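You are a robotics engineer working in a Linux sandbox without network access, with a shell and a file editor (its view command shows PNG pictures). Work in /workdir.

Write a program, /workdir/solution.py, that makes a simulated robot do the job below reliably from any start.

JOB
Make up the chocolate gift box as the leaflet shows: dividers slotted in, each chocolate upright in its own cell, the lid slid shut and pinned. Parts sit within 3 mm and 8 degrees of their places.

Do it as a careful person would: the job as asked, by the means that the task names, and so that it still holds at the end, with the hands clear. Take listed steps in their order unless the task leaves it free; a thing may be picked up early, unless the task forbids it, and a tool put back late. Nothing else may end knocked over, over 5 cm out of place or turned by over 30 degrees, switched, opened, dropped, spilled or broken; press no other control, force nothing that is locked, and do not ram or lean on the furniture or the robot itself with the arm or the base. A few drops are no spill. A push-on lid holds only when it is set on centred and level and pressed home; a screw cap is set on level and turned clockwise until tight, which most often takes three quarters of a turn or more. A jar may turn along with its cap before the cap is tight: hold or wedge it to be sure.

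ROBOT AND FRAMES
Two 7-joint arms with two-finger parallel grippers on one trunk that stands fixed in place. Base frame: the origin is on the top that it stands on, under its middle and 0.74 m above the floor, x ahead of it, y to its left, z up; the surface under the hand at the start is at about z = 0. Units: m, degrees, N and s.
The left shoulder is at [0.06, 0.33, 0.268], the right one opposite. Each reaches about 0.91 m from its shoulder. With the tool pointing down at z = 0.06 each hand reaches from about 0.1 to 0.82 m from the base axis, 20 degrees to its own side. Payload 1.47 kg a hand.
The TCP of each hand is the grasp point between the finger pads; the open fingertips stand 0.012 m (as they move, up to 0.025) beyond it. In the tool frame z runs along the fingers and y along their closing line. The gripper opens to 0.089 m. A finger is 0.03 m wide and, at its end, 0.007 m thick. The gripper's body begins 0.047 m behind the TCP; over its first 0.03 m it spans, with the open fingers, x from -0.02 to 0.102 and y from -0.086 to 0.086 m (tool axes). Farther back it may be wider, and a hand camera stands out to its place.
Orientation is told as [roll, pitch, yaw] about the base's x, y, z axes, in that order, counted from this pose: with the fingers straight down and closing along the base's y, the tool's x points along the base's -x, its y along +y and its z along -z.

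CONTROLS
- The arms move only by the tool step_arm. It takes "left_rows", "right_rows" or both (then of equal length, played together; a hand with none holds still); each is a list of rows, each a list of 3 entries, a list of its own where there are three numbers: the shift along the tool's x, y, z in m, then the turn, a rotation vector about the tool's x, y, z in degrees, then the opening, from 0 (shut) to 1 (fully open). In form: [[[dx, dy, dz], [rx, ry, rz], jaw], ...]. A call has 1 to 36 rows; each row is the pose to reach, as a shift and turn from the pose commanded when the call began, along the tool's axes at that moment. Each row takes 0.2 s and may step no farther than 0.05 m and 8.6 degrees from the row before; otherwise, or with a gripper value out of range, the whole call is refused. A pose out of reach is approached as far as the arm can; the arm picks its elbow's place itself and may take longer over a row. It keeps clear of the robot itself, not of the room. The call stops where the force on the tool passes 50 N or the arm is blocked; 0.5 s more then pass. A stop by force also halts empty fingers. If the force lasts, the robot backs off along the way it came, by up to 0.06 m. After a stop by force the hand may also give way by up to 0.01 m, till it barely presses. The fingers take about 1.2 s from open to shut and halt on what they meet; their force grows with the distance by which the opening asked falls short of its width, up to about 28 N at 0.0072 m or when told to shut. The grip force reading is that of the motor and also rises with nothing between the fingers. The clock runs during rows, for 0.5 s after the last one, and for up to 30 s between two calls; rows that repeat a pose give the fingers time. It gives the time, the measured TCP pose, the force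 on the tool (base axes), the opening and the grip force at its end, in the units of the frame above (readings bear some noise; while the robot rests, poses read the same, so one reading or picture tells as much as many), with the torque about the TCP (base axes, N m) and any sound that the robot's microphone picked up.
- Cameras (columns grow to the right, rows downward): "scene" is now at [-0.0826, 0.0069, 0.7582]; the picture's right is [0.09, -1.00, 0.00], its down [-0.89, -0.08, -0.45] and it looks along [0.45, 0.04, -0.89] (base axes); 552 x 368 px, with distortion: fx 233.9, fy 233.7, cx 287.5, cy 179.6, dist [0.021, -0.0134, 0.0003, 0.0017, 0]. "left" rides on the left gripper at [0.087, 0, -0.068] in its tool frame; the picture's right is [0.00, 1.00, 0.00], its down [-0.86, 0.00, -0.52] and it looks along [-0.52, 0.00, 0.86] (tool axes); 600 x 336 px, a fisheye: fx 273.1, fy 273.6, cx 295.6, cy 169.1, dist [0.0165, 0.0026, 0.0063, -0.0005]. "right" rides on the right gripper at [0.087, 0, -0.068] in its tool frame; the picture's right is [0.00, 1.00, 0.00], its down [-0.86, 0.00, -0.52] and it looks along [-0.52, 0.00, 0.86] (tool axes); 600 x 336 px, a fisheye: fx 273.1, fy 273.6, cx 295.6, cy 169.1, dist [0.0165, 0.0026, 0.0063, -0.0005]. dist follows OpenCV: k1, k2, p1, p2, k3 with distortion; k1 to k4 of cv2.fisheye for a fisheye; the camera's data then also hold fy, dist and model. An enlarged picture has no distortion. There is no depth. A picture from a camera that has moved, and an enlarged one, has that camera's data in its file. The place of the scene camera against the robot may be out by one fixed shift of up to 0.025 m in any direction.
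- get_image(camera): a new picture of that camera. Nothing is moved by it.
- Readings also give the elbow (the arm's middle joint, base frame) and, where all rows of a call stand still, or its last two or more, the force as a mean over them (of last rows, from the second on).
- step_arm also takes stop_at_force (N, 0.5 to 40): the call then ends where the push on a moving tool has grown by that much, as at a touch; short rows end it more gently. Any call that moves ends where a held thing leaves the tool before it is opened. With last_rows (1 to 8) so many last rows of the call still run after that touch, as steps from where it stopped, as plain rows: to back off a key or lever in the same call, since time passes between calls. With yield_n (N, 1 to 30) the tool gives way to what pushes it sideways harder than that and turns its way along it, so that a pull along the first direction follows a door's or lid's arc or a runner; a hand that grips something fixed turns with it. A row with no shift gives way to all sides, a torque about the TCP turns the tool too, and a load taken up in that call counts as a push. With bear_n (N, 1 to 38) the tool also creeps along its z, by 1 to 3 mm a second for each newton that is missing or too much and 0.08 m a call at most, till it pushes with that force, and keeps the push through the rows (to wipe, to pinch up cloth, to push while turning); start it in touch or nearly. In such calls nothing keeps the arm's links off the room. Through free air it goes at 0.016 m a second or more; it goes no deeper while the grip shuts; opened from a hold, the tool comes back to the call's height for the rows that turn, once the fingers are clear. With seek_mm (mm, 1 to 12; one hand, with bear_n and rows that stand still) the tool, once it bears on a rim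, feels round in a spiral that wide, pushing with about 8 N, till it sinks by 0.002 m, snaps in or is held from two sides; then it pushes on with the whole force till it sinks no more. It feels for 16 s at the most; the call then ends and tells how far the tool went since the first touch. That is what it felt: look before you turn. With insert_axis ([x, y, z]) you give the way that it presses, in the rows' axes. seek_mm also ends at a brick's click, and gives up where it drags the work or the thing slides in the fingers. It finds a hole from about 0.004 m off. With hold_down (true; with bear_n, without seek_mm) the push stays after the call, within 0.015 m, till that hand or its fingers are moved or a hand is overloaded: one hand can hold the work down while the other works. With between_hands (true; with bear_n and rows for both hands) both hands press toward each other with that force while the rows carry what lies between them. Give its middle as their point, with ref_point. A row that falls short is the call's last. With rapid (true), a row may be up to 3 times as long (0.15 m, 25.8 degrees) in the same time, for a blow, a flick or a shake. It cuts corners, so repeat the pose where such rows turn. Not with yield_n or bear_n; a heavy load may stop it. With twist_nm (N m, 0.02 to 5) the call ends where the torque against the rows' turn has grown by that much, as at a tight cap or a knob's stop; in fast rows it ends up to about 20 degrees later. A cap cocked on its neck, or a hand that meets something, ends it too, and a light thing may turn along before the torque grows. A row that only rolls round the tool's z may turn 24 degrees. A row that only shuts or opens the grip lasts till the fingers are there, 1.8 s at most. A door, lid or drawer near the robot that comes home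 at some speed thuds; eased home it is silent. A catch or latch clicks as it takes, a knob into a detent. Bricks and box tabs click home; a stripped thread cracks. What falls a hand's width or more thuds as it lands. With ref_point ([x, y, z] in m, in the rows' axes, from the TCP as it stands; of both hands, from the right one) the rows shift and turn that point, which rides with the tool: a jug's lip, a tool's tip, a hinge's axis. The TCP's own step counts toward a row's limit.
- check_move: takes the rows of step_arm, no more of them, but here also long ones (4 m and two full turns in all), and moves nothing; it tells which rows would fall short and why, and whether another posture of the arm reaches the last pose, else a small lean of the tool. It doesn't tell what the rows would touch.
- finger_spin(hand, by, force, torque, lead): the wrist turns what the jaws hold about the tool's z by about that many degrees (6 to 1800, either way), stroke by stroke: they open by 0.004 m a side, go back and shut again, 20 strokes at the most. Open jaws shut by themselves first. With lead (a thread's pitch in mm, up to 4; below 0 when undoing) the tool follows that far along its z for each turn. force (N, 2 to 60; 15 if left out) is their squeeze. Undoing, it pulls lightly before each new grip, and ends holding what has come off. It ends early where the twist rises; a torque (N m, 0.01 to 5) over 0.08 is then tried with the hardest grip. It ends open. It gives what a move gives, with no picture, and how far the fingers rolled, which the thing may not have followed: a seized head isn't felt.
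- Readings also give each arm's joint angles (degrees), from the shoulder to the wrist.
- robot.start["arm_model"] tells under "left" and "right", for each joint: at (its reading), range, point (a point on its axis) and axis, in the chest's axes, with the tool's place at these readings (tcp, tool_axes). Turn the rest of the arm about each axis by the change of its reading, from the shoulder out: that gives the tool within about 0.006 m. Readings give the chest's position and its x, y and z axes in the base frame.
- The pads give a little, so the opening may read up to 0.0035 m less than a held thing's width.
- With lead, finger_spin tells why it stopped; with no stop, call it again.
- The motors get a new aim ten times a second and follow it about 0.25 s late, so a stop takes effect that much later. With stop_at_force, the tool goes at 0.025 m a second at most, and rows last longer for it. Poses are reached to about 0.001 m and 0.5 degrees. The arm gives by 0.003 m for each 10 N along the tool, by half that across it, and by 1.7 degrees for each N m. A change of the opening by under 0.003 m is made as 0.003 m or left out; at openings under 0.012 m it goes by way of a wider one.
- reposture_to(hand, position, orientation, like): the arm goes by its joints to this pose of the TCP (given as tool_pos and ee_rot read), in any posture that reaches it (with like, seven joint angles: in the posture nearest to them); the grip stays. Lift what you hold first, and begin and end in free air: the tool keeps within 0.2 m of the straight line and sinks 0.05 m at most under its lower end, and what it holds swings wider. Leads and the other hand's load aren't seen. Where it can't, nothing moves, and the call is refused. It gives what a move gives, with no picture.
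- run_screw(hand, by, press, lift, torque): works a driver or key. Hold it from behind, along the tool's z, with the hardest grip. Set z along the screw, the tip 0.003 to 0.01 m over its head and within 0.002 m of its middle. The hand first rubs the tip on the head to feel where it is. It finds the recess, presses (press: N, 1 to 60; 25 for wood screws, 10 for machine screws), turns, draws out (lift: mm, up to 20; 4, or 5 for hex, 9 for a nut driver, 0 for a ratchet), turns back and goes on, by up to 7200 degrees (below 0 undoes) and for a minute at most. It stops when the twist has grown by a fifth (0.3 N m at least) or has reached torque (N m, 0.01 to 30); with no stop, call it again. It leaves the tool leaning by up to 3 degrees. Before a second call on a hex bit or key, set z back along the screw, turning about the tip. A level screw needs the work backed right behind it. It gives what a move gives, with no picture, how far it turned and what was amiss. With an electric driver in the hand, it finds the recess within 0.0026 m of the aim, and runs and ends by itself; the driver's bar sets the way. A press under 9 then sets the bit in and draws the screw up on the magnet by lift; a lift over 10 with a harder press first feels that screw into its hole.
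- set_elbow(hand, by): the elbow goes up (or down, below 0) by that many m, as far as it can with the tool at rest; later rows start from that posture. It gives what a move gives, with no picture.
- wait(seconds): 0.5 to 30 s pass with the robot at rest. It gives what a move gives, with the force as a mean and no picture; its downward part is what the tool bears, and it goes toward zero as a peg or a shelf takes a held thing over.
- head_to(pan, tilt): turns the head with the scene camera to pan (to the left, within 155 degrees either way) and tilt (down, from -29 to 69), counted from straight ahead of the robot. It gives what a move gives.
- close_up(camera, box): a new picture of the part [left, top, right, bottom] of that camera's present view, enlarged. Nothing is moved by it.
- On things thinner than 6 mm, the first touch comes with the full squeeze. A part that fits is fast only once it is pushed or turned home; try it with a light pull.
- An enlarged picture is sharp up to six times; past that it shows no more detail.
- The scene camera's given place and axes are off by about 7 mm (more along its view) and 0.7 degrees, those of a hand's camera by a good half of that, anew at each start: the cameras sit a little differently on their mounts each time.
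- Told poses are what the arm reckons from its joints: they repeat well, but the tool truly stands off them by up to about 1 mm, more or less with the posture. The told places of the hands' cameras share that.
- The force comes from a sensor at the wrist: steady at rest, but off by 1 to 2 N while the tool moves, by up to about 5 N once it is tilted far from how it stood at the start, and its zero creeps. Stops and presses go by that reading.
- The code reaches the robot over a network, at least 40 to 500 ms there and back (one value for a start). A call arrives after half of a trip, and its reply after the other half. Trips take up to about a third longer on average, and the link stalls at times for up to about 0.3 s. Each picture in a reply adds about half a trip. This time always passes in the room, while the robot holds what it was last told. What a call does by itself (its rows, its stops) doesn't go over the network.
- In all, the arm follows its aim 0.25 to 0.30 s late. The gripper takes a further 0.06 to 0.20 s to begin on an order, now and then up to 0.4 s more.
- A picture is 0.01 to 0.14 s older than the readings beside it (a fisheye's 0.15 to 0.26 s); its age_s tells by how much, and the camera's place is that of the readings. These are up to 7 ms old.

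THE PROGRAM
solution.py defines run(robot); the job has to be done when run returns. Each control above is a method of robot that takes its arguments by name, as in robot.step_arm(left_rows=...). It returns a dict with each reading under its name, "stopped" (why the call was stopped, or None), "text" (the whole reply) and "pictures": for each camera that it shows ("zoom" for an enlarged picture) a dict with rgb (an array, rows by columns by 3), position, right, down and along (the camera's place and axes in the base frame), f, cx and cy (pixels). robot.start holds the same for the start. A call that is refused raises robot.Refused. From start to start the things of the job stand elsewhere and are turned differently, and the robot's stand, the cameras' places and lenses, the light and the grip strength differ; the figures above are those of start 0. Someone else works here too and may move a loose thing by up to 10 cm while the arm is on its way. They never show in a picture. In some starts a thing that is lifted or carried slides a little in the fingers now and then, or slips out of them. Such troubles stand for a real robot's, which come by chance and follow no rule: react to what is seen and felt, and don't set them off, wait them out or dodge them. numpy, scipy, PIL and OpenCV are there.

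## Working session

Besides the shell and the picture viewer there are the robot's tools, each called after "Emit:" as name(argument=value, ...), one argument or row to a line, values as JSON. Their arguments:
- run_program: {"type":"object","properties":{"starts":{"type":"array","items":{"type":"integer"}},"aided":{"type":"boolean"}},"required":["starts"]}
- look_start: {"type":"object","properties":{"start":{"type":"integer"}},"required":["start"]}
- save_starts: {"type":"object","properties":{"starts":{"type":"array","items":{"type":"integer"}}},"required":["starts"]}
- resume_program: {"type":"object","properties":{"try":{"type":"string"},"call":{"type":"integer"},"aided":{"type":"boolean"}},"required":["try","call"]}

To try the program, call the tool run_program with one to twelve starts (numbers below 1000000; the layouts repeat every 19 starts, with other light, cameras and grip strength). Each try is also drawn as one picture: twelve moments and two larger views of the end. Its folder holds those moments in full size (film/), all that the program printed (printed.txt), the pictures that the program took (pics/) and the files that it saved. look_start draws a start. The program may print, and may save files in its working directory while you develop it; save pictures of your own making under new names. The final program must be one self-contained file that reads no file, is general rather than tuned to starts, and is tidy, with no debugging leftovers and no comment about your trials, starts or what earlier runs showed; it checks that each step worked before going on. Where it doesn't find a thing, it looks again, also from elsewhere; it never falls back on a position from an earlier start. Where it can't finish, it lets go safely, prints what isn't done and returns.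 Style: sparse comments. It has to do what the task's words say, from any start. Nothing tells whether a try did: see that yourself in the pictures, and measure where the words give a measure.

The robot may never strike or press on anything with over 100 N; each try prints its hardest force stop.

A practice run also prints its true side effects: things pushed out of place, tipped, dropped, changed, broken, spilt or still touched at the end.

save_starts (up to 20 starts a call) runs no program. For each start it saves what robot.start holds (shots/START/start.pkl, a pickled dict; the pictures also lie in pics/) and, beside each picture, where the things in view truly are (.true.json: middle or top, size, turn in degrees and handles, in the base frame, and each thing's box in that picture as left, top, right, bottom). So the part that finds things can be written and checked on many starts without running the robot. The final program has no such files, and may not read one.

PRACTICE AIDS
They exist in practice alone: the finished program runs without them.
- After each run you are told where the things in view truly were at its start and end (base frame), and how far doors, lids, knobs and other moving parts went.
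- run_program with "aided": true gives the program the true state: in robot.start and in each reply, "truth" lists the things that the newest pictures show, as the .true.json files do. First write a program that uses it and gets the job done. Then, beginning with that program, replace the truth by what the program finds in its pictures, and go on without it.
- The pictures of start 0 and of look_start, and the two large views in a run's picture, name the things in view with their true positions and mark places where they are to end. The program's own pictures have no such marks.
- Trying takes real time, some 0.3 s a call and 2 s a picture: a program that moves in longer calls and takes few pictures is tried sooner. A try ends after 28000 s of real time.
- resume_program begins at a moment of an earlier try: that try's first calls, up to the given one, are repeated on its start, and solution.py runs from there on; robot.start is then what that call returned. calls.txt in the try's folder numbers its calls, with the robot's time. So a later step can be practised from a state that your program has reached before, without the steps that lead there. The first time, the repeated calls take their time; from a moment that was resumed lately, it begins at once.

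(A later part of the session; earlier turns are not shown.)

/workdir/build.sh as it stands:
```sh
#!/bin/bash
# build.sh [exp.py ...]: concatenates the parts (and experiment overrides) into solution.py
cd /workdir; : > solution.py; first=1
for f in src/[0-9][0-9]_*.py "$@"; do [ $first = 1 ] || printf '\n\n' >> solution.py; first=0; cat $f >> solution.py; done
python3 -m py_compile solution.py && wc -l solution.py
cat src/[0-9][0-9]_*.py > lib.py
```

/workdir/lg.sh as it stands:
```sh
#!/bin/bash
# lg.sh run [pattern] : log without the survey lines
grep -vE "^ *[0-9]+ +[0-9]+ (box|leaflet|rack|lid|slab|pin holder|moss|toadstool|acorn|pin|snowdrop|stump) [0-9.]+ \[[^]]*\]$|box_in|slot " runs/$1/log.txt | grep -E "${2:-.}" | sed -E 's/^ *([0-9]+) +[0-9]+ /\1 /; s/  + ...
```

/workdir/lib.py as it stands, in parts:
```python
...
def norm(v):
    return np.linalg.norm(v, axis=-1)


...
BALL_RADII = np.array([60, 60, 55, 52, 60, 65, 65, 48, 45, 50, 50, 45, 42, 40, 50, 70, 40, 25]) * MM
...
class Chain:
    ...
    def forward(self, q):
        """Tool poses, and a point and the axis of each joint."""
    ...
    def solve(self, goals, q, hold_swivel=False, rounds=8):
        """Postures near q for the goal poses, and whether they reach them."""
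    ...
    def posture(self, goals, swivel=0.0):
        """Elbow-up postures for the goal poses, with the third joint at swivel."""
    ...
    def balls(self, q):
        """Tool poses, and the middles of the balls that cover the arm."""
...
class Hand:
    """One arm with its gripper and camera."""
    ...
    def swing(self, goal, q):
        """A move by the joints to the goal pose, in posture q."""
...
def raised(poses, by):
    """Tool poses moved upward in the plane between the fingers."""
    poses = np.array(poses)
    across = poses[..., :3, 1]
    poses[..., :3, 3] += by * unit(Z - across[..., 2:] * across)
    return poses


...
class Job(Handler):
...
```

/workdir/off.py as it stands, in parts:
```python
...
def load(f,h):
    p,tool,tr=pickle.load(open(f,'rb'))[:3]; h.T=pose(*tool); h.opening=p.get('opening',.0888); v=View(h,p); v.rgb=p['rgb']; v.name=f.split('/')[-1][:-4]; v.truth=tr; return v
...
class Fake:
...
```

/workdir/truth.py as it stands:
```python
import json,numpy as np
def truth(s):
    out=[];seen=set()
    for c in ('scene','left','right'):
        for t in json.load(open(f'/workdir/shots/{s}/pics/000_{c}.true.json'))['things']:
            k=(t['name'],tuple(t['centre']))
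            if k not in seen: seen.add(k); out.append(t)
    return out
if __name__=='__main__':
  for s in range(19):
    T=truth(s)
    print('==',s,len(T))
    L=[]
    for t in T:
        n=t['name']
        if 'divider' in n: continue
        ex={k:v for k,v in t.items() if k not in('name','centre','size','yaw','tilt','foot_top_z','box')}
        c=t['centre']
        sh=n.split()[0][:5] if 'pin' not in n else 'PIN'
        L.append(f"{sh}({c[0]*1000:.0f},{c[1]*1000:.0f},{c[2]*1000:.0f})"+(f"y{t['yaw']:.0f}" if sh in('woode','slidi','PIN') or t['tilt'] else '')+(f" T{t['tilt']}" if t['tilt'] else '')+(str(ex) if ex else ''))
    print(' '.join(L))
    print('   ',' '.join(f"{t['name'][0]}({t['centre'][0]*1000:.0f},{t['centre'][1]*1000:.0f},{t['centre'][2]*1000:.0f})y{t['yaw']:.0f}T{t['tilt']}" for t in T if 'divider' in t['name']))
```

```bash
cd /workdir; for s in 0 4 7 12; do echo == $s; ./lg.sh 023_start$s 'SETBACK|FALLEN|handover|CRASH|Error| end |LID|STEP|REFUSED|SLIDE' 150; done
```

```text
== 0
0 STEP long divider [ 0. 22.]
186 SETBACK DROPPED
186 STEP long divider [ 0. 22.]
285 STEP long divider [ 0. -22.]
312 SETBACK DROPPED
312 STEP long divider [ 0. -22.]
395 FALLEN [ 331.82 -101.22 13.17] roll -0 share 0.87
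454 STEP short divider [-23.5 0. ]
483 SETBACK DROPPED
483 STEP short divider [-23.5 0. ]
566 FALLEN [ 408.13 -250.34 1.48] roll 90 share 0.89
603 handover 0.0032 [0.8 1.5 0.1] 0.02 [-0.6 0.2 0.4] [ 300.07 -133.25 236.89 135.31 0.07 0.07]
620 SLIDE 1.999999999999974
645 STEP short divider [23.5 0. ]
678 SETBACK DROPPED
678 STEP short divider [23.5 0. ]
764 FALLEN [ 367.25 -249.78 19.01] roll 90 share 0.90
802 handover 0.0032 [1.1 2.3 0.3] 0.02 [-0.1 -0.2 0.1] [ 360.18 -133.72 186.31 135.02 0.19 0.12]
839 STEP lid [0. 0.]
860 LID [ 338.27 -127.56 0.19 -0.14 -0.35 -96.16] 0.88
878 SETBACK DROPPED
878 STEP lid [0. 0.]
940 LID [351.46 -86.99 -0.03 -0.04 -0.3 -86.3 ] 0.9
996 STEP pin [74.3 0. ]
1028 REFUSED reposture_to it found no way there; nothing moved left [0.14 0.04 0.33] [ 75. -35. 0. 132. 0. 83. -161.8]
1028 REFUSED reposture_to it found no way there; nothing moved left [0.16 0.14 0.11] [ 57.14 -18.63 0. 155.64 5.32 66.48 8.99]
1028 REFUSED reposture_to it found no way there; nothing moved left [0.18 0.05 0.33] [ 67.07 -35. 0. 132. 0. 83. -104.57]
1028 REFUSED reposture_to it found no way there; nothing moved left [0.21 0.07 0.33] [ 59.15 -35. 0. 132. 0. 83. -47.34]
1028 REFUSED reposture_to it found no way there; nothing moved left [ 0.36 -0.02 0.29] [ 59.03 4.38 1.56 102.55 -21.55 86.57 -55.84]
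1028 REFUSED reposture_to it found no way there; nothing moved left [0.14 0.04 0.33] [ 75. -35. 0. 132. 0. 83. -161.8]
1028 REFUSED reposture_to it found no way there; nothing moved left [0.16 0.14 0.11] [ 57.14 -18.63 0. 155.64 5.32 66.48 8.99]
1028 REFUSED reposture_to it found no way there; nothing moved left [0.18 0.05 0.33] [ 67.14 -35. 0. 132. 0. 83. -114.53]
1028 REFUSED reposture_to it found no way there; nothing moved left [0.21 0.07 0.33] [ 59.28 -35. 0. 132. 0. 83. -67.26]
1028 REFUSED reposture_to it found no way there; nothing moved left [ 0.35 -0.01 0.29] [ 57.91 -7.29 3.43 117.78 -25.93 71.84 -80.29]
1032 REFUSED reposture_to it found no way there; nothing moved left [ 0.37 -0.02 0.13] [ 55.35 20.89 0.14 105.76 -14.52 74.78 -28.35]
1032 REFUSED reposture_to it found no way there; nothing moved left [ 0.37 -0.02 0.13] [ 51.83 24.24 0.05 100.26 -7.82 79.46 -15.38]
1032 REFUSED reposture_to it found no way there; nothing moved left [ 0.38 -0.01 0.13] [47.83 25.66 0. 97.9 -1.05 81.42 -2.1 ]
1032 REFUSED reposture_to it found no way there; nothing moved left [ 0.38 -0.01 0.13] [43.77 24.92 -0.03 99.14 5.74 80.39 11.23]
1032 REFUSED reposture_to it found no way there; nothing moved left [ 0.38 -0. 0.13] [ 40.06 22.13 -0.1 103.74 12.47 76.51 24.31]
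1032 REFUSED reposture_to it found no way there; nothing moved left [0.12 0.18 0.3 ] [ -35.08 34.49 123.66 127.5 -10.35 125.28 -157.24]
1032 REFUSED reposture_to it found no way there; nothing moved left [0.16 0.14 0.11] [ 57.14 -18.63 0. 155.64 5.32 66.48 8.99]
1034 REFUSED reposture_to it found no way there; nothing moved left [0.38 0. 0.13] [ 37.13 17.69 -0.23 110.9 19.13 70.25 37.05]
1034 REFUSED reposture_to it found no way there; nothing moved left [0.38 0.01 0.13] [ 35.19 9.12 -0.56 124.2 29. 57.44 56.17]
1036 REFUSED reposture_to it found no way there; nothing moved left [0.37 0.02 0.19] [ 36.01 -3.07 -1.6 129.87 30.7 55.44 75.9 ]
1036 SETBACK the left hand finds no free way
1036 STEP pin [74.3 0. ]
1036 REFUSED reposture_to it found no way there; nothing moved left [0.24 0.01 0.11] [ 60.77 -9.05 -0. 149.11 0. 39.95 -119.24]
1036 REFUSED reposture_to it found no way there; nothing moved left [0.24 0.01 0.1 ] [ 56.47 -4.47 -0.51 143.58 11.28 47.09 -132.18]
1036 REFUSED reposture_to it found no way there; nothing moved left [0.23 0.01 0.11] [ 64.42 -11.88 0.71 153.25 -15.52 35.39 -102.46]
1036 REFUSED reposture_to it found no way there; nothing moved left [0.24 0.02 0.26] [ 55.81 -19.88 -1.54 130.8 9.58 72.03 -108.84]
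1041 REFUSED reposture_to it found no way there; nothing moved left [0.24 0.02 0.1 ] [ 56.16 -6.56 -0.68 146.52 14.04 43.45 -115.02]
1041 SETBACK the left hand finds no free way
1041 STEP pin [74.3 0. ]
1041 REFUSED reposture_to it found no way there; nothing moved left [0.24 0.01 0.11] [ 60.77 -9.05 -0. 149.11 0. 39.95 -119.24]
1041 REFUSED reposture_to it found no way there; nothing moved left [0.24 0.01 0.11] [ 60.84 -8.82 -0. 148.87 0. 39.95 -99.17]
1041 REFUSED reposture_to it found no way there; nothing moved left [0.24 0.01 0.17] [ 60.83 -15.8 0. 144.1 0. 51.71 -79.17]
1041 REFUSED reposture_to it found no way there; nothing moved left [0.24 0.01 0.1 ] [ 56.47 -4.47 -0.51 143.58 11.28 47.09 -132.18]
1041 REFUSED reposture_to it found no way there; nothing moved left [0.23 0.01 0.11] [ 64.42 -11.88 0.71 153.25 -15.52 35.39 -102.46]
1041 REFUSED reposture_to it found no way there; nothing moved left [0.23 0.01 0.11] [ 65.32 -9.18 0.73 149.6 -15.47 39.92 -82.04]
1041 REFUSED reposture_to it found no way there; nothing moved left [0.24 0.02 0.1 ] [ 56.16 -6.56 -0.68 146.52 14.04 43.45 -115.02]
1041 SETBACK the left hand finds no free way
1041 STEP pin [74.3 0. ]
1041 REFUSED reposture_to it found no way there; nothing moved left [0.24 0.01 0.11] [ 60.77 -9.05 -0. 149.11 0. 39.95 -119.24]
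1041 REFUSED reposture_to it found no way there; nothing moved left [0.24 0.01 0.11] [ 60.84 -8.82 -0. 148.87 0. 39.95 -99.17]
1041 REFUSED reposture_to it found no way there; nothing moved left [0.24 0.01 0.17] [ 60.83 -15.8 0. 144.1 0. 51.71 -79.17]
1041 REFUSED reposture_to it found no way there; nothing moved left [0.24 0.01 0.1 ] [ 56.47 -4.47 -0.51 143.58 11.28 47.09 -132.18]
1041 REFUSED reposture_to it found no way there; nothing moved left [0.23 0.01 0.11] [ 64.42 -11.88 0.71 153.25 -15.52 35.39 -102.46]
1041 REFUSED reposture_to it found no way there; nothing moved left [0.23 0.01 0.11] [ 65.32 -9.18 0.73 149.6 -15.47 39.92 -82.04]
1041 REFUSED reposture_to it found no way there; nothing moved left [0.24 0.02 0.1 ] [ 56.16 -6.56 -0.68 146.52 14.04 43.45 -115.02]
1041 SETBACK the left hand finds no free way
1041 STEP pin [74.3 0. ]
1041 REFUSED reposture_to it found no way there; nothing moved left [0.24 0.01 0.11] [ 60.77 -9.05 -0. 149.11 0. 39.95 -119.24]
1041 REFUSED reposture_to it found no way there; nothing moved left [0.24 0.01 0.11] [ 60.84 -8.82 -0. 148.87 0. 39.95 -99.17]
1041 REFUSED reposture_to it found no way there; nothing moved left [0.24 0.01 0.17] [ 60.83 -15.8 0. 144.1 0. 51.71 -79.17]
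1041 REFUSED reposture_to it found no way there; nothing moved left [0.24 0.01 0.1 ] [ 56.47 -4.47 -0.51 143.58 11.28 47.09 -132.18]
1041 REFUSED reposture_to it found no way there; nothing moved left [0.23 0.01 0.11] [ 64.42 -11.88 0.71 153.25 -15.52 35.39 -102.46]
1041 REFUSED reposture_to it found no way there; nothing moved left [0.23 0.01 0.11] [ 65.32 -9.18 0.73 149.6 -15.47 39.92 -82.04]
1041 REFUSED reposture_to it found no way there; nothing moved left [0.24 0.02 0.1 ] [ 56.16 -6.56 -0.68 146.52 14.04 43.45 -115.02]
1041 SETBACK the left hand finds no free way
1041 STEP pin [74.3 0. ]
1041 REFUSED reposture_to it found no way there; nothing moved left [0.24 0.01 0.11] [ 60.77 -9.05 -0. 149.11 0. 39.95 -119.24]
1041 REFUSED reposture_to it found no way there; nothing moved left [0.24 0.01 0.11] [ 60.84 -8.82 -0. 148.87 0. 39.95 -99.17]
1041 REFUSED reposture_to it found no way there; nothing moved left [0.24 0.01 0.17] [ 60.83 -15.8 0. 144.1 0. 51.71 -79.17]
1041 REFUSED reposture_to it found no way there; nothing moved left [0.24 0.01 0.1 ] [ 56.47 -4.47 -0.51 143.58 11.28 47.09 -132.18]
1041 REFUSED reposture_to it found no way there; nothing moved left [0.23 0.01 0.11] [ 64.42 -11.88 0.71 153.25 -15.52 35.39 -102.46]
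1041 REFUSED reposture_to it found no way there; nothing moved left [0.23 0.01 0.11] [ 65.32 -9.18 0.73 149.6 -15.47 39.92 -82.04]
1041 REFUSED reposture_to it found no way there; nothing moved left [0.24 0.02 0.1 ] [ 56.16 -6.56 -0.68 146.52 14.04 43.45 -115.02]
1041 SETBACK the left hand finds no free way
1041 REFUSED reposture_to it found no way there; nothing moved left [0.24 0.01 0.11] [ 60.77 -9.05 -0. 149.11 0. 39.95 -119.24]
1041 REFUSED reposture_to it found no way there; nothing moved left [0.24 0.01 0.11] [ 60.84 -8.82 -0. 148.87 0. 39.95 -99.17]
1041 REFUSED reposture_to it found no way there; nothing moved left [0.24 0.01 0.17] [ 60.83 -15.8 0. 144.1 0. 51.71 -79.17]
1041 REFUSED reposture_to it found no way there; nothing moved left [0.24 0.01 0.1 ] [ 56.47 -4.47 -0.51 143.58 11.28 47.09 -132.18]
1041 REFUSED reposture_to it found no way there; nothing moved left [0.23 0.01 0.11] [ 64.42 -11.88 0.71 153.25 -15.52 35.39 -102.46]
1041 REFUSED reposture_to it found no way there; nothing moved left [0.23 0.01 0.11] [ 65.32 -9.18 0.73 149.6 -15.47 39.92 -82.04]
1041 REFUSED reposture_to it found no way there; nothing moved left [0.24 0.02 0.1 ] [ 56.16 -6.56 -0.68 146.52 14.04 43.45 -115.02]
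1115 end NOT DONE 5
== 4
0 STEP long divider [ 0. 22.]
178 SETBACK DROPPED
178 STEP long divider [ 0. 22.]
279 FALLEN [ 105.68 -447.01 1.15] roll -90 share 0.86
279 SETBACK neither hand can get at the long divider
279 STEP long divider [ 0. 22.]
361 FALLEN [ 105.65 -447.11 1.08] roll 90 share 0.78
361 SETBACK neither hand can get at the long divider
361 STEP long divider [ 0. 22.]
483 STEP long divider [ 0. -22.]
518 FALLEN [ 105.54 -447.19 1.19] roll 90 share 0.85
518 SETBACK neither hand can get at the long divider
518 STEP long divider [ 0. -22.]
620 FALLEN [ 105.57 -447.12 1.22] roll 90 share 0.85
620 SETBACK neither hand can get at the long divider
620 STEP long divider [ 0. -22.]
712 FALLEN [ 105.54 -446.97 1.08] roll 90 share 0.85
712 SETBACK neither hand can get at the long divider
712 STEP long divider [ 0. -22.]
819 FALLEN [ 105.63 -447.02 1.42] roll 90 share 0.85
819 SETBACK neither hand can get at the long divider
819 STEP long divider [ 0. -22.]
909 FALLEN [ 105.55 -447.21 1.54] roll 88 share 0.82
909 SETBACK neither hand can get at the long divider
909 STEP long divider [ 0. -22.]
1016 FALLEN [ 105.61 -447.11 1.54] roll -90 share 0.85
1016 SETBACK neither hand can get at the long divider
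1024 end NOT DONE 1
== 7
0 STEP long divider [ 0. 22.]
169 SETBACK DROPPED
169 STEP long divider [ 0. 22.]
256 FALLEN [ 342.5 -292.32 13.05] roll -0 share 0.80
275 SLIDE -2.0000000000000293
277 SLIDE -2.2500000000000298
308 STEP long divider [ 0. -22.]
333 SETBACK DROPPED
333 STEP long divider [ 0. -22.]
426 FALLEN [ 344.92 -428.35 17.08] roll -90 share 0.88
461 handover 0.0029 [ 0.9 -1.1 0.5] 0.02 [ 0.7 -0.8 -1.2] [ 299.88 16.54 186.72 0.18 -166.16 68.69]
500 STEP short divider [-23.5 0. ]
532 SETBACK DROPPED
532 STEP short divider [-23.5 0. ]
634 FALLEN [ 435.3 -347.86 12.91] roll -88 share 0.88
666 handover 0.0032 [ 1.2 -1.6 0.2] 0.02 [ 0.8 -0.9 -1.3] [ 359.99 166.01 237.05 -0.05 -166.19 68.94]
705 STEP short divider [23.5 0. ]
740 SETBACK DROPPED
740 STEP short divider [23.5 0. ]
833 FALLEN [ 385.48 -324.59 19.13] roll -90 share 0.89
870 handover 0.0029 [ 1.3 -0.6 -0.2] 0.02 [ 0.7 -0.7 -1.6] [299.6 16.47 186.53 -0.44 166.11 -68.84]
913 STEP lid [0. 0.]
931 LID [ 393.01 -238.11 -0.04 0.06 0.05 -67.59] 0.87
950 SETBACK DROPPED
950 STEP lid [0. 0.]
1028 LID [ 361.43 -217.2 -0.05 0.03 -0.03 -90.05] 0.93
1084 STEP pin [74.3 0. ]
1198 end done 6
== 12
0 STEP long divider [ 0. 22.]
191 SETBACK DROPPED
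191 STEP long divider [ 0. 22.]
290 FALLEN [ 312.68 -153.91 24.66] roll -90 share 0.76
324 handover 0.0028 [-2.7 -1.8 1.2] 0.0199 [-0.3 -0.1 0.4] [ 300.55 167.11 236.45 0.08 -166.09 68.99]
369 STEP long divider [ 0. -22.]
405 SETBACK DROPPED
405 STEP long divider [ 0. -22.]
514 FALLEN [ 243.96 -352.71 26.37] roll 0 share 0.76
583 STEP short divider [-23.5 0. ]
614 SETBACK DROPPED
614 STEP short divider [-23.5 0. ]
728 FALLEN [ 315.09 -322.06 18.84] roll -91 share 0.72
767 handover 0.0028 [-1.8 -0.4 1.1] 0.0199 [0.3 0. 0.8] [300.03 166.44 236.3 -0.44 166.29 -68.68]
811 STEP short divider [23.5 0. ]
850 SETBACK DROPPED
850 STEP short divider [23.5 0. ]
957 FALLEN [ 298.65 -276.56 28.25] roll 0 share 0.89
1012 STEP lid [0. 0.]
1026 LID [ 346.66 -206.08 -0.38 0.07 0.02 -93.13] 0.81
1048 SETBACK DROPPED
1048 STEP lid [0. 0.]
1132 LID [ 367.38 -172.38 22.46 12.12 12.76 -86.4 ] 0.81
1198 STEP pin [74.3 0. ]
1310 end done 6
```

```bash
cd /workdir; ./lg.sh 023_start0 . 150 | awk '$1>=996' | grep -v REFUSED | head -30; head -3 runs/023_start0/calls.txt | cut -c1-200; awk '$1>=545' runs/023_start0/calls.txt | cut -c1-160 | head -40; grep -c REFUSED runs/021_*/log.txt runs/018_*/log.txt
```

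```text
996 refit box [-0.62 -0.12 0.27 -0.01 0.02 0.01] 0.66
996 refit lid's bar [-0.5 0.12 -0.53 -0.2 -0.13 -0.1 ] 0.92
996 CHECK lid [-0.5 0.12 -0.53 -0.2 -0.13 -0.1 ]
996 STEP pin [74.3 0. ]
1011 inspect pin [116.38 184.77 10.36] tilt 78 share 0.95 lead 0.92
1020 approach pin left 0.0 -25.0 -10.0 5.0 cost 1.2
1020 refit pin [ 1.39 -0.42 -0.99 -0.21 0.05 -0. ] 0.99
1020 true-est pin [ 0.18 -0.89 -0.81] tilt 78 78 
1026 grasp pin 0.0179 0.0181 16.3 [-0.2 -0.5 0.3]
1036 SETBACK the left hand finds no free way
1036 STEP pin [74.3 0. ]
1041 SETBACK the left hand finds no free way
1041 STEP pin [74.3 0. ]
1041 SETBACK the left hand finds no free way
1041 STEP pin [74.3 0. ]
1041 SETBACK the left hand finds no free way
1041 STEP pin [74.3 0. ]
1041 SETBACK the left hand finds no free way
1041 STEP pin [74.3 0. ]
1041 SETBACK the left hand finds no free way
1112 stop step_arm 523 stopped in row 20 (left hand): touch
1115 end NOT DONE 5
1 0.9 s step_arm
2 1.8 s step_arm
3 5.5 s reposture_to
runs/021_start10/log.txt:1
runs/021_start11/log.txt:0
runs/021_start12/log.txt:0
runs/021_start13/log.txt:12
runs/021_start14/log.txt:0
runs/021_start15/log.txt:0
runs/021_start16/log.txt:8
runs/021_start17/log.txt:0
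runs/021_start18/log.txt:14
runs/021_start4/log.txt:10
runs/021_start5/log.txt:0
runs/021_start6/log.txt:1
runs/018_start0/log.txt:0
runs/018_start10/log.txt:31
runs/018_start11/log.txt:84
runs/018_start14/log.txt:3
runs/018_start15/log.txt:0
runs/018_start17/log.txt:1
runs/018_start23/log.txt:10
runs/018_start5/log.txt:22
runs/018_start6/log.txt:0
runs/018_start7/log.txt:0
runs/018_start8/log.txt:0
runs/018_start9/log.txt:0
```

View /workdir/runs/023_start0/film.png

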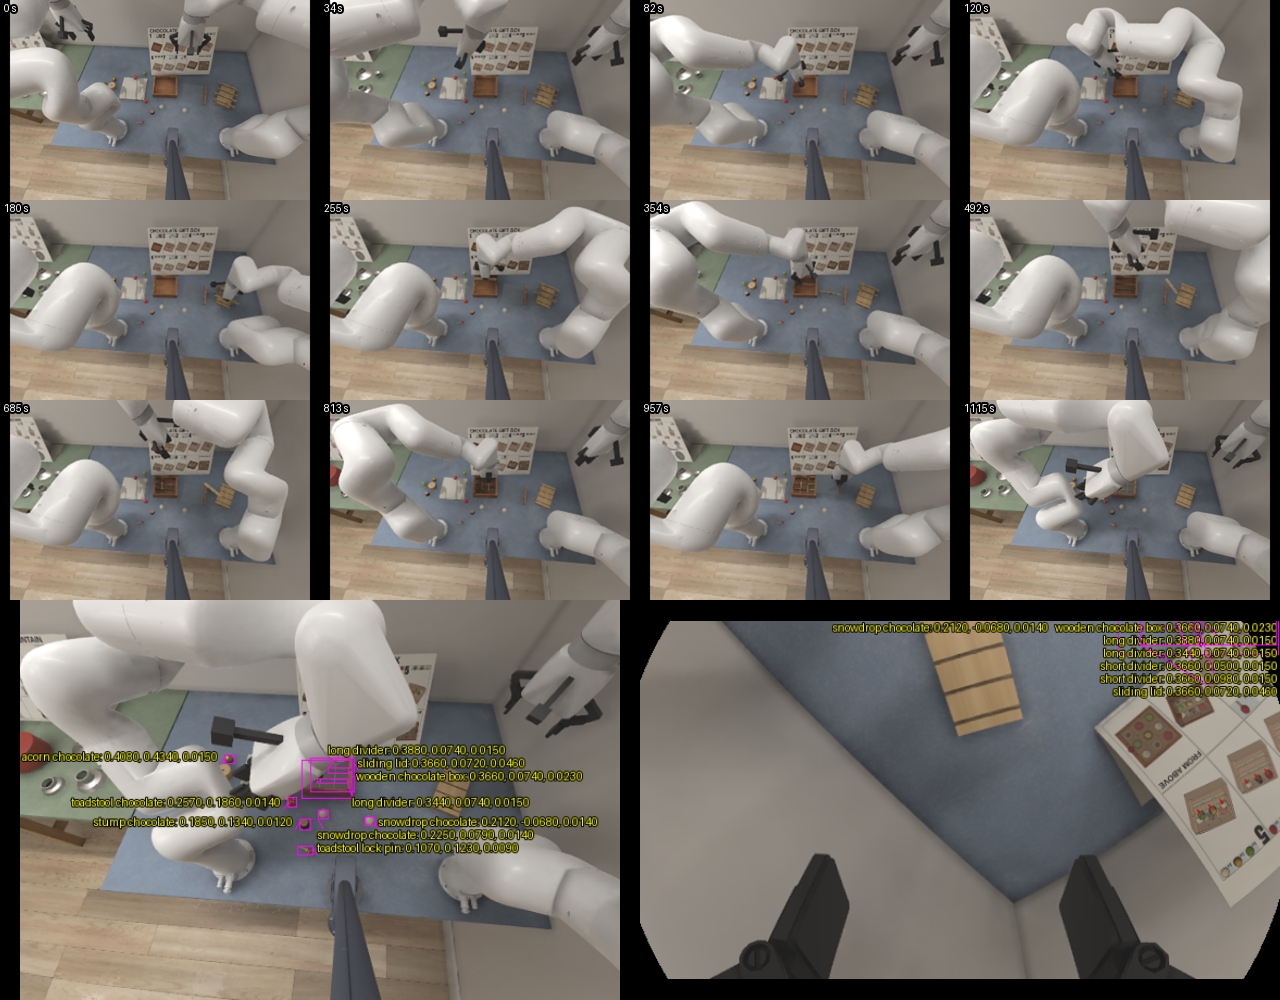

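```bash
cd /workdir && tail -26 runs/023_start0/calls.txt | tr '\n' ';'; python3 - <<'E'
import pickle,glob,numpy as np
for f in sorted(glob.glob('runs/023_start0/v*.pkl'))[-3:]:
    d=pickle.load(open(f,'rb')); print(d['call'],d['q'],np.round(d['tool'][:3,3],3),np.round(d['tool'][:3,2],2))
s=pickle.load(open('shots/0/start.pkl','rb')); print(s['arm_model']['left']['range'], s['pictures']['scene']['position'])
E
for s in 13 16 18 4; do echo == $s; ./lg.sh 021_start$s REFUSED 200 | sed 's/REFUSED reposture_to//; s/it found no way there; nothing moved/NOWAY/' | head -14; done
```

```text
500 994.8 s reposture_to;501 995.9 s wait;502 996.1 s close_up;503 1002.8 s reposture_to;504 1006.5 s reposture_to;505 1007.7 s wait;506 1007.8 s close_up;507 1010.0 s reposture_to;508 1011.1 s wait;509 1011.3 s close_up;510 1014.1 s step_arm;511 1018.4 s reposture_to;512 1018.6 s check_move;513 1019.8 s wait;514 1020.0 s close_up;515 1021.2 s step_arm;516 1024.0 s step_arm;517 1026.1 s step_arm;518 1027.6 s step_arm;519 1031.5 s reposture_to;520 1034.4 s reposture_to;521 1036.0 s reposture_to;522 1041.1 s reposture_to;523 1111.5 s step_arm;524 1113.2 s step_arm;525 1114.8 s step_arm;506 [ 19.5 -47.8   0.7 175.   19.9  69.8  40.2] [0.173 0.216 0.109] [-0.35 -0.2  -0.91]
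509 [ 55.4 -18.7   1.8 155.6   5.8  66.6   8.5] [0.164 0.137 0.109] [-0.28  0.29 -0.91]
514 [   1.9   21.9   73.2  144.9  -19.3   85.5 -166.2] [0.118 0.177 0.08 ] [-0.1   0.79 -0.6 ]
[[-175.0, 175.0], [-116.0, 118.0], [-175.0, 175.0], [-3.0, 181.0], [-175.0, 175.0], [-95.0, 178.0], [-175.0, 175.0]] [-0.0826  0.0069  0.7582]
== 13
855  NOWAY left [ 0.18 -0.2 0.08] [ 77.23 23.75 -0. 111.11 -0. 45.13 -132.79]
855  NOWAY left [ 0.18 -0.2 0.08] [ 77.23 23.75 -0. 111.11 -0. 45.13 -112.79]
855  NOWAY left [ 0.18 -0.2 0.08] [ 77.24 23.75 -0. 111.12 -0. 45.13 -92.79]
855  NOWAY left [ 0.18 -0.2 0.08] [ 77.24 23.76 -0. 111.09 -0. 45.14 107.21]
855  NOWAY left [ 0.18 -0.2 0.08] [ 77.24 23.76 -0. 111.09 -0. 45.14 87.21]
855  NOWAY left [ 0.18 -0.2 0.08] [ 77.24 23.76 -0. 111.1 -0. 45.14 67.21]
855  NOWAY left [ 0.18 -0.2 0.08] [ 77.24 23.76 -0. 111.1 -0. 45.14 47.21]
855  NOWAY left [ 0.18 -0.19 0.08] [ 77.39 23.32 -0. 111.78 -0. 44.9 27.36]
855  NOWAY left [ 0.17 -0.19 0.08] [ 77.73 22.31 -0. 113.34 -0. 44.34 -152.3 ]
855  NOWAY left [ 0.17 -0.2 0.14] [ 77.82 19.1 0. 107.03 -0. 53.87 127.8 ]
861  NOWAY left [ 0.17 -0.2 0.08] [ 77.82 24.46 -0. 110.01 -0. 45.53 127.8 ]
861  NOWAY left [ 0.19 -0.19 0.08] [ 76.22 23.28 -0. 111.84 -0. 44.87 -73.81]
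== 16
512  NOWAY left [0.42 0.42 0.08] [ 15.05 53.51 -31.65 84.63 6.51 111.44 157.64]
512  NOWAY left [0.39 0.46 0.08] [ 6.68 25.93 0.38 125.97 -46.85 83.46 157.85]
512  NOWAY left [0.4 0.47 0.08] [ 0.87 34.08 0.15 111.29 -34.87 93.05 159.07]
512  NOWAY left [0.4 0.47 0.08] [ -6.26 41.28 0.03 97.91 -24.21 102.21 162.82]
512  NOWAY left [0.48 0.39 0.08] [ 9.35 47.89 -0.01 86.21 -28.64 105.41 157.67]
512  NOWAY left [0.48 0.39 0.08] [ 2.18 56. -0.04 70.77 -17.97 115.98 164.14]
512  NOWAY left [0.48 0.41 0.08] [ -31.09 65.8 31.27 60.06 -11.07 123.66 -159.2 ]
512  NOWAY left [0.4 0.49 0.08] [ 17.41 72.51 -62.88 79.77 29.79 122.89 142.53]
== 18
874  NOWAY left [ 0.19 -0.21 0.09] [ 76.81 26.14 -0. 106.79 0.01 47.07 86.8 ]
874  NOWAY left [ 0.19 -0.21 0.09] [ 76.82 26.13 -0. 106.8 0.01 47.06 -93.19]
874  NOWAY left [ 0.19 -0.21 0.09] [ 76.82 25.96 -0. 107.07 0.01 46.96 106.81]
874  NOWAY left [ 0.19 -0.21 0.09] [ 76.83 26.31 -0. 106.52 0.01 47.17 66.82]
874  NOWAY left [ 0.19 -0.21 0.09] [ 76.84 26.3 -0. 106.54 0.01 47.16 -113.17]
874  NOWAY left [ 0.19 -0.21 0.09] [ 76.89 26.46 -0. 106.29 0.01 47.25 46.88]
874  NOWAY left [ 0.19 -0.21 0.09] [ 76.9 26.44 -0. 106.31 0.01 47.24 -133.11]
877  NOWAY left [ 0.18 -0.21 0.15] [ 77.34 19.77 -0. 105.52 0. 54.71 -162.67]
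877  NOWAY left [ 0.18 -0.21 0.09] [ 77. 25.65 -0. 107.56 0.01 46.79 -23.01]
877  NOWAY left [ 0.18 -0.21 0.15] [ 77.11 20.45 -0. 104.52 0. 55.02 -2.9 ]
881  NOWAY left [ 0.18 -0.21 0.09] [ 77.11 25.62 -0. 107.62 0.01 46.76 -2.9 ]
881  NOWAY left [ 0.18 -0.21 0.08] [106.52 29.92 -33.04 106.94 21.03 49.27 153.02]
1096  NOWAY left [ 0.29 -0.29 0.13] [ 64.64 27.79 4.98 108.2 -51.99 16.38 -114.46]
1126  NOWAY left [ 0.3 -0.3 0.16] [ 69.14 46.55 -0. 60.97 0. 72.48 -110.87]
== 4
1120  NOWAY right [0.08 0.05 0.16] [ 81.04 10.92 -0.52 114.52 10.27 83.08 16.67]
1123  NOWAY right [0.08 0.05 0.22] [ 49.7 9.36 35.49 107.87 2.63 93.42 -164.29]
1136  NOWAY right [0.08 0.05 0.16] [ 83.41 11.19 -0.31 113.6 6.59 84.6 10.75]
1139  NOWAY right [0.08 0.05 0.22] [ 49.68 9.34 35.51 107.93 2.63 93.38 -164.29]
1143  NOWAY right [0.08 0.05 0.16] [ 50.52 13.43 34.92 113.68 0.62 84.16 -163.54]
1143  NOWAY right [0.08 0.05 0.22] [ 48.04 22.55 35.58 96.96 5.66 105.68 -154.12]
1320  NOWAY left [0.39 0.21 0.08] [ 51.44 17.74 0.59 139.85 -60.6 75.01 158.6 ]
1422  NOWAY left [0.39 0.21 0.08] [ 51.76 17.99 0.59 139.65 -60.34 75.09 158.71]
1794  NOWAY left [0.39 0.24 0.08] [ 43.98 8.19 0.84 146.55 -61.34 64.67 152.87]
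1794  NOWAY left [0.39 0.24 0.08] [ 42.82 -1.24 0.4 159.12 -81.16 55.4 152.98]
```

```bash
cd /workdir && cat > solution.py <<'E'
import numpy as np
from scipy.spatial.transform import Rotation as R
def run(robot):
    r = robot.start
    def show(r, w): print(w, r['left_tool_pos'], r['left_ee_rot'], r['left_joint angles'], r['stopped'])
    show(r, 'start'); print(r['right_joint angles'])
    for k in range(8):
        p, e, q = np.array(r['left_tool_pos']), r['left_ee_rot'], r['left_joint angles']
        M = R.from_euler('xyz', e, degrees=True).as_matrix() @ np.diag([-1., 1, -1])
        try:
            r = robot.reposture_to(hand='left', position=[0.25, 0.1, 0.25], orientation=[0, 0, -60], like=[55, -25, 0, 132, 0, 75, 0]); show(r, 'far ok'); break
        except robot.Refused as x: print('far refused', x)
        d = M.T @ [0.004, 0, 0.02]
        r = robot.step_arm(left_rows=[[d.tolist(), [0, 0, 0], 0.135]]); show(r, 'step')
E
```

```text
(no output)
```

Emit:
resume_program(
  try="023_start0",
  call=518,
  aided=true,
)

```text
start 0: the program ran to its end; ended at 1037 s after 16 calls; force stops 0; side effects: bb pin is still touched; picture: runs/024_start0/film.png
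truly, at the start (base frame, m): wooden chocolate box middle [0.369, 0.066, 0.023], turned -88.0 degrees; long divider middle [0.277, -0.309, 0.019], turned -112.0 degrees; long divider middle [0.315, -0.325, 0.019], turned -112.0 degrees; short divider middle [0.354, -0.341, 0.019], turned -112.0 degrees; short divider middle [0.393, -0.357, 0.019], turned -112.0 degrees; moss chocolate middle [0.476, 0.228, 0.013], turned -78.0 degrees; toadstool chocolate middle [0.429, 0.286, 0.026], turned -76.0 degrees; stump chocolate middle [0.292, 0.454, 0.012], turned 117.0 degrees; snowdrop chocolate middle [0.225, 0.079, 0.014], turned -142.0 degrees; acorn chocolate middle [0.408, 0.434, 0.015], turned 129.0 degrees; moss chocolate middle [0.368, 0.498, 0.013], turned -100.0 degrees; toadstool chocolate middle [0.257, 0.186, 0.014], turned -157.0 degrees; stump chocolate middle [0.185, 0.134, 0.012], turned -9.0 degrees; snowdrop chocolate middle [0.212, -0.068, 0.014], turned 24.0 degrees; sliding lid middle [0.338, -0.13, 0.009], turned -96.0 degrees; toadstool lock pin middle [0.114, 0.201, 0.006], turned 9.0 degrees
truly, at the end (base frame, m): wooden chocolate box middle [0.366, 0.074, 0.023], turned -90.0 degrees; long divider middle [0.388, 0.074, 0.015], turned -90.0 degrees; long divider middle [0.344, 0.074, 0.015], turned -90.0 degrees; short divider middle [0.366, 0.05, 0.015], turned 0.0 degrees; short divider middle [0.366, 0.098, 0.015], turned 180.0 degrees; moss chocolate middle [0.476, 0.228, 0.013], turned -78.0 degrees; toadstool chocolate middle [0.429, 0.286, 0.026], turned -76.0 degrees; stump chocolate middle [0.292, 0.454, 0.012], turned 117.0 degrees; snowdrop chocolate middle [0.225, 0.079, 0.014], turned -142.0 degrees; acorn chocolate middle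 [0.408, 0.434, 0.015], turned 129.0 degrees; moss chocolate middle [0.368, 0.498, 0.013], turned -100.0 degrees; toadstool chocolate middle [0.257, 0.186, 0.014], turned -157.0 degrees; stump chocolate middle [0.185, 0.134, 0.012], turned -9.0 degrees; snowdrop chocolate middle [0.212, -0.068, 0.014], turned 24.0 degrees; sliding lid middle [0.366, 0.072, 0.046], turned -90.0 degrees; toadstool lock pin middle [0.146, 0.201, 0.217], turned 9.0 degrees
start [0.1172, 0.1771, 0.08] [0.0, 53.1, -82.7] [-1.6, 27.5, 76.6, 144.6, -22.8, 87.5, -161.8] None
[-8.2, -35.1, -1.3, 132.1, -0.7, 83.0, -149.1]
far refused it found no way there; nothing moved
step [0.1211, 0.1769, 0.0999] [0.0, 53.1, -82.8] [-8.5, 29.1, 84.0, 143.9, -22.9, 91.8, -161.0] None
far refused it found no way there; nothing moved
step [0.1247, 0.177, 0.1206] [0.0, 53.0, -82.8] [-14.3, 32.2, 90.5, 142.9, -23.5, 96.7, -159.2] None
far refused it found no way there; nothing moved
step [0.1288, 0.1769, 0.1406] [-0.1, 53.1, -82.8] [-17.9, 36.2, 95.3, 141.5, -24.1, 101.7, -156.9] None
far refused it found no way there; nothing moved
step [0.1333, 0.1776, 0.1604] [0.0, 53.0, -82.7] [-21.5, 37.0, 99.7, 140.3, -23.2, 105.4, -157.0] None
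far refused it found no way there; nothing moved
step [0.1368, 0.1773, 0.1808] [0.0, 53.1, -82.8] [-23.9, 37.9, 103.4, 138.6, -22.3, 109.1, -156.8] None
far refused it found no way there; nothing moved
step [0.1411, 0.1772, 0.2002] [0.0, 53.0, -82.8] [-26.3, 38.2, 106.7, 136.8, -21.4, 112.5, -157.2] None
far refused it found no way there; nothing moved
step [0.1452, 0.1775, 0.2206] [0.0, 53.1, -82.8] [-27.8, 39.2, 109.4, 134.7, -20.5, 116.1, -156.9] None
far refused it found no way there; nothing moved
step [0.1492, 0.1777, 0.2407] [0.0, 53.1, -82.7] [-27.2, 42.8, 111.0, 132.2, -20.3, 120.6, -154.1] None
```

```bash
cd /workdir && ./build.sh >/dev/null; cat > tmp/a.py <<'E'
from off import *
j=Job(Fake(0)); c=j.left.chain
def rep(q,w=''):
    T,b=c.balls(np.array(q,float)); b=b[0]; d=(norm(b[:,:2])-BALL_RADII)*1e3; k=d.argmin()
    print(w,k,np.round(b[k]*1e3),round(d[k]),np.round(d[3:16]))
for q in ([1.9,21.9,73.2,144.9,-19.3,85.5,-166.2],[-1.6, 27.5, 76.6, 144.6, -22.8, 87.5, -161.8],[-8.5, 29.1, 84.0, 143.9, -22.9, 91.8, -161.0],[-17.9, 36.2, 95.3, 141.5, -24.1, 101.7, -156.9],[-27.2, 42.8, 111.0, 132.2, -20.3, 120.6, -154.1]): rep(q,'was')
rep([77.23,23.75,0,111.11,0,45.13,-132.79],'refused'); rep([106.52,29.92,-33.04,106.94,21.03,49.27,153.02],'refused');rep([60.77,-9.05,0,149.11,0,39.95,-119.24],'refused')
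T=c.forward([1.9,21.9,73.2,144.9,-19.3,85.5,-166.2])[0][0]
for sw in (0,30,60,-30): q=c.posture(raised(T,-.05),sw)[0][0]; rep(q,sw); rep(c.solve(T,q)[0][0],sw); print(c.solve(T,q)[0][0])
a=np.array([-1.6, 27.5, 76.6, 144.6, -22.8, 87.5, -161.8]); b=np.array([57.14,-18.63,0,155.64,5.32,66.48,8.99])
for s in np.linspace(0,1,8): rep(a+s*(b-a),'%.2f'%s)
E
python3 tmp/a.py
```

```text
was 12 [138.  18. 200.] 97 [301. 270. 341. 305. 176. 184. 156. 108.  99.  97. 104. 107. 109.]
was 12 [137.  18. 201.] 97 [312. 291. 361. 320. 193. 193. 160. 112.  98.  97. 103. 107. 109.]
was 12 [141.  18. 221.] 100 [324. 308. 375. 331. 204. 199. 164. 117. 102. 100. 107. 109. 111.]
was 12 [149.  18. 261.] 108 [349. 348. 405. 353. 233. 216. 176. 130. 109. 108. 114. 116. 117.]
was 12 [169.  19. 361.] 128 [375. 386. 428. 368. 266. 240. 199. 154. 130. 128. 134. 134. 132.]
refused 7 [134.   3. 455.] 86 [215. 134. 207. 184.  86. 161. 189. 153. 221. 224. 226. 216. 196.]
refused 7 [ 87. -19. 449.] 42 [190.  89. 146. 129.  42. 133. 177. 155. 233. 236. 238. 228. 208.]
refused 17 [150.  15. 174.] 126 [307. 271. 338. 311. 183. 220. 215. 165. 192. 195. 197. 187. 167.]
0 10 [134.  26. 239.] 87 [239. 165. 232. 218.  98. 142. 137.  87.  99.  97. 104. 107. 109.]
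0 10 [133.  26. 289.] 86 [266. 202. 260. 238. 109. 142. 136.  86.  99.  97. 104. 107. 109.]
[ 76.34   5.94   0.13 145.78  -5.07  81.21 177.08]
30 7 [ 88.  76. 407.] 68 [227. 142. 193. 185.  68. 122. 126.  77.  99.  97. 104. 107. 109.]
30 10 [129.  25. 289.] 81 [260. 193. 246. 225.  97. 134. 131.  81.  99.  97. 104. 107. 109.]
[109.57   7.06 -32.79 145.82  -2.32  80.97 173.92]
60 7 [ 21.  65. 385.] 20 [215. 129. 129. 120.  20.  79. 102.  56.  99.  97. 104. 107. 109.]
60 7 [ 41.  93. 435.] 53 [245. 169. 190. 173.  53.  98. 111.  64.  99.  97. 104. 107. 109.]
[151.33  21.5  -73.2  145.61   9.66  82.01 160.14]
-30 10 [144.  27. 239.] 97 [254. 197. 272. 252. 129. 161. 146.  97.  99.  97. 104. 107. 109.]
-30 10 [137.  26. 289.] 90 [271. 213. 275. 251. 121. 151. 140.  90.  99.  97. 104. 107. 109.]
[  43.19    7.12   32.97  145.68   -7.81   81.63 -179.76]
0.00 12 [137.  18. 201.] 97 [312. 291. 361. 320. 193. 193. 160. 112.  98.  97. 103. 107. 109.]
0.14 11 [153.  -7. 209.] 108 [294. 262. 336. 304. 178. 191. 165. 117. 108. 108. 116. 121. 124.]
0.29 11 [168.   4. 205.] 123 [283. 240. 316. 291. 167. 192. 174. 125. 123. 124. 132. 136. 138.]
0.43 17 [ 68. 130. 108.] 122 [279. 230. 304. 283. 161. 196. 185. 135. 141. 142. 148. 149. 148.]
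0.57 17 [100.  99.  87.] 116 [282. 233. 303. 284. 161. 201. 196. 146. 158. 158. 162. 160. 154.]
0.71 17 [148.  73.  87.] 140 [293. 248. 315. 294. 169. 210. 206. 156. 173. 171. 173. 167. 155.]
0.86 15 [178. 134. 143.] 152 [309. 275. 339. 315. 186. 222. 217. 167. 185. 183. 181. 170. 152.]
1.00 15 [180. 120. 164.] 146 [330. 309. 373. 343. 211. 240. 229. 179. 198. 192. 187. 171. 146.]
```

```bash
cd /workdir && cat > src/e13.py <<'E'
def note(*a): pass
def run(robot):
    import pickle
    s0 = pickle.loads(START); s0.update({k: v for k, v in robot.start.items() if k not in ('pictures',)})
    class R:
        start = s0
        def __getattr__(s, n): return getattr(robot, n)
    h = Hand(R(), 'left'); h.gap = 0.012; c = h.chain
    np.set_printoptions(precision=0, suppress=True)
    def go(q):
        try: h.swing(c.forward(q)[0][0], q); return 'ok%d' % abs(h.q - q).max()
        except robot.Refused: return 'NO'
    a = h.q.copy()
    for b in ([57.14,-18.63,0,155.64,5.32,66.48,8.99], [59.15, -35, 0, 132, 0, 83, -47.34], [60.77, -9.05, 0, 149.11, 0, 39.95, -119.24]):
        b = np.array(b); out = []
        for s in (0.2, 0.4, 0.6, 0.8, 1.0):
            out.append((s, go(a + s * (b - a)), go(a)))
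        print('jumps', out, c.forward(a + np.linspace(0, 1, 6)[:, None] * (b - a))[0][:, 2, 3] * 1e3)
        print('walk', [go(a + s * (b - a)) for s in (0.25, 0.5, 0.75, 1, .75, .5, .25, 0)])
E
python3 - <<'E'
import pickle
s=pickle.load(open('/workdir/shots/0/start.pkl','rb'))
for p in s['pictures'].values(): p.pop('rgb')
open('/workdir/tmp/st.py','w').write('START = %r\n'%pickle.dumps(s))
E
./build.sh tmp/st.py src/e13.py
```

```text
2004 solution.py
```

Emit:
resume_program(
  try="023_start0",
  call=518,
  aided=true,
)

```text
start 0: the program ran to its end; ended at 1100 s after 54 calls; force stops 0; side effects: bb pin is still touched; picture: runs/025_start0/film.png
truly, at the start (base frame, m): wooden chocolate box middle [0.369, 0.066, 0.023], turned -88.0 degrees; long divider middle [0.277, -0.309, 0.019], turned -112.0 degrees; long divider middle [0.315, -0.325, 0.019], turned -112.0 degrees; short divider middle [0.354, -0.341, 0.019], turned -112.0 degrees; short divider middle [0.393, -0.357, 0.019], turned -112.0 degrees; moss chocolate middle [0.476, 0.228, 0.013], turned -78.0 degrees; toadstool chocolate middle [0.429, 0.286, 0.026], turned -76.0 degrees; stump chocolate middle [0.292, 0.454, 0.012], turned 117.0 degrees; snowdrop chocolate middle [0.225, 0.079, 0.014], turned -142.0 degrees; acorn chocolate middle [0.408, 0.434, 0.015], turned 129.0 degrees; moss chocolate middle [0.368, 0.498, 0.013], turned -100.0 degrees; toadstool chocolate middle [0.257, 0.186, 0.014], turned -157.0 degrees; stump chocolate middle [0.185, 0.134, 0.012], turned -9.0 degrees; snowdrop chocolate middle [0.212, -0.068, 0.014], turned 24.0 degrees; sliding lid middle [0.338, -0.13, 0.009], turned -96.0 degrees; toadstool lock pin middle [0.114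, 0.201, 0.006], turned 9.0 degrees
truly, at the end (base frame, m): wooden chocolate box middle [0.366, 0.074, 0.023], turned -90.0 degrees; long divider middle [0.388, 0.074, 0.015], turned -90.0 degrees; long divider middle [0.344, 0.074, 0.015], turned -90.0 degrees; short divider middle [0.366, 0.05, 0.015], turned 0.0 degrees; short divider middle [0.366, 0.098, 0.015], turned 180.0 degrees; toadstool chocolate middle [0.429, 0.286, 0.026], turned -76.0 degrees; stump chocolate middle [0.292, 0.454, 0.012], turned 117.0 degrees; acorn chocolate middle [0.408, 0.434, 0.015], turned 129.0 degrees; moss chocolate middle [0.368, 0.498, 0.013], turned -100.0 degrees; toadstool chocolate middle [0.257, 0.186, 0.014], turned -157.0 degrees; snowdrop chocolate middle [0.212, -0.068, 0.014], turned 24.0 degrees; sliding lid middle [0.366, 0.072, 0.046], turned -90.0 degrees; toadstool lock pin middle [0.115, 0.201, 0.062], turned 4.0 degrees; marble slab middle [0.348, 0.284, 0.006], turned -90.0 degrees; divider rack middle [0.333, -0.332, 0.008], turned -113.0 degrees; pin block middle [0.348, 0.429, 0.017], turned -90.0 degrees
jumps [(0.2, 'ok0', 'ok1'), (0.4, 'NO', 'ok1'), (0.6, 'NO', 'ok1'), (0.8, 'NO', 'ok1'), (1.0, 'NO', 'ok1')] [ 81.  69.  67.  73.  87. 109.]
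walk ['ok0', 'ok2', 'ok1', 'ok1', 'ok0', 'ok8', 'ok0', 'ok1']
jumps [(0.2, 'ok0', 'ok1'), (0.4, 'ok5', 'ok1'), (0.6, 'NO', 'ok1'), (0.8, 'NO', 'ok1'), (1.0, 'NO', 'ok1')] [ 81.  89. 119. 172. 243. 327.]
walk ['ok0', 'ok0', 'ok0', 'ok1', 'ok0', 'ok0', 'ok0', 'ok1']
jumps [(0.2, 'ok0', 'ok1'), (0.4, 'ok0', 'ok1'), (0.6, 'ok0', 'ok1'), (0.8, 'ok5', 'ok1'), (1.0, 'NO', 'ok1')] [ 81.  53.  37.  39.  62. 106.]
walk ['ok0', 'ok0', 'ok7', 'ok1', 'ok15', 'ok0', 'ok0', 'ok1']
```

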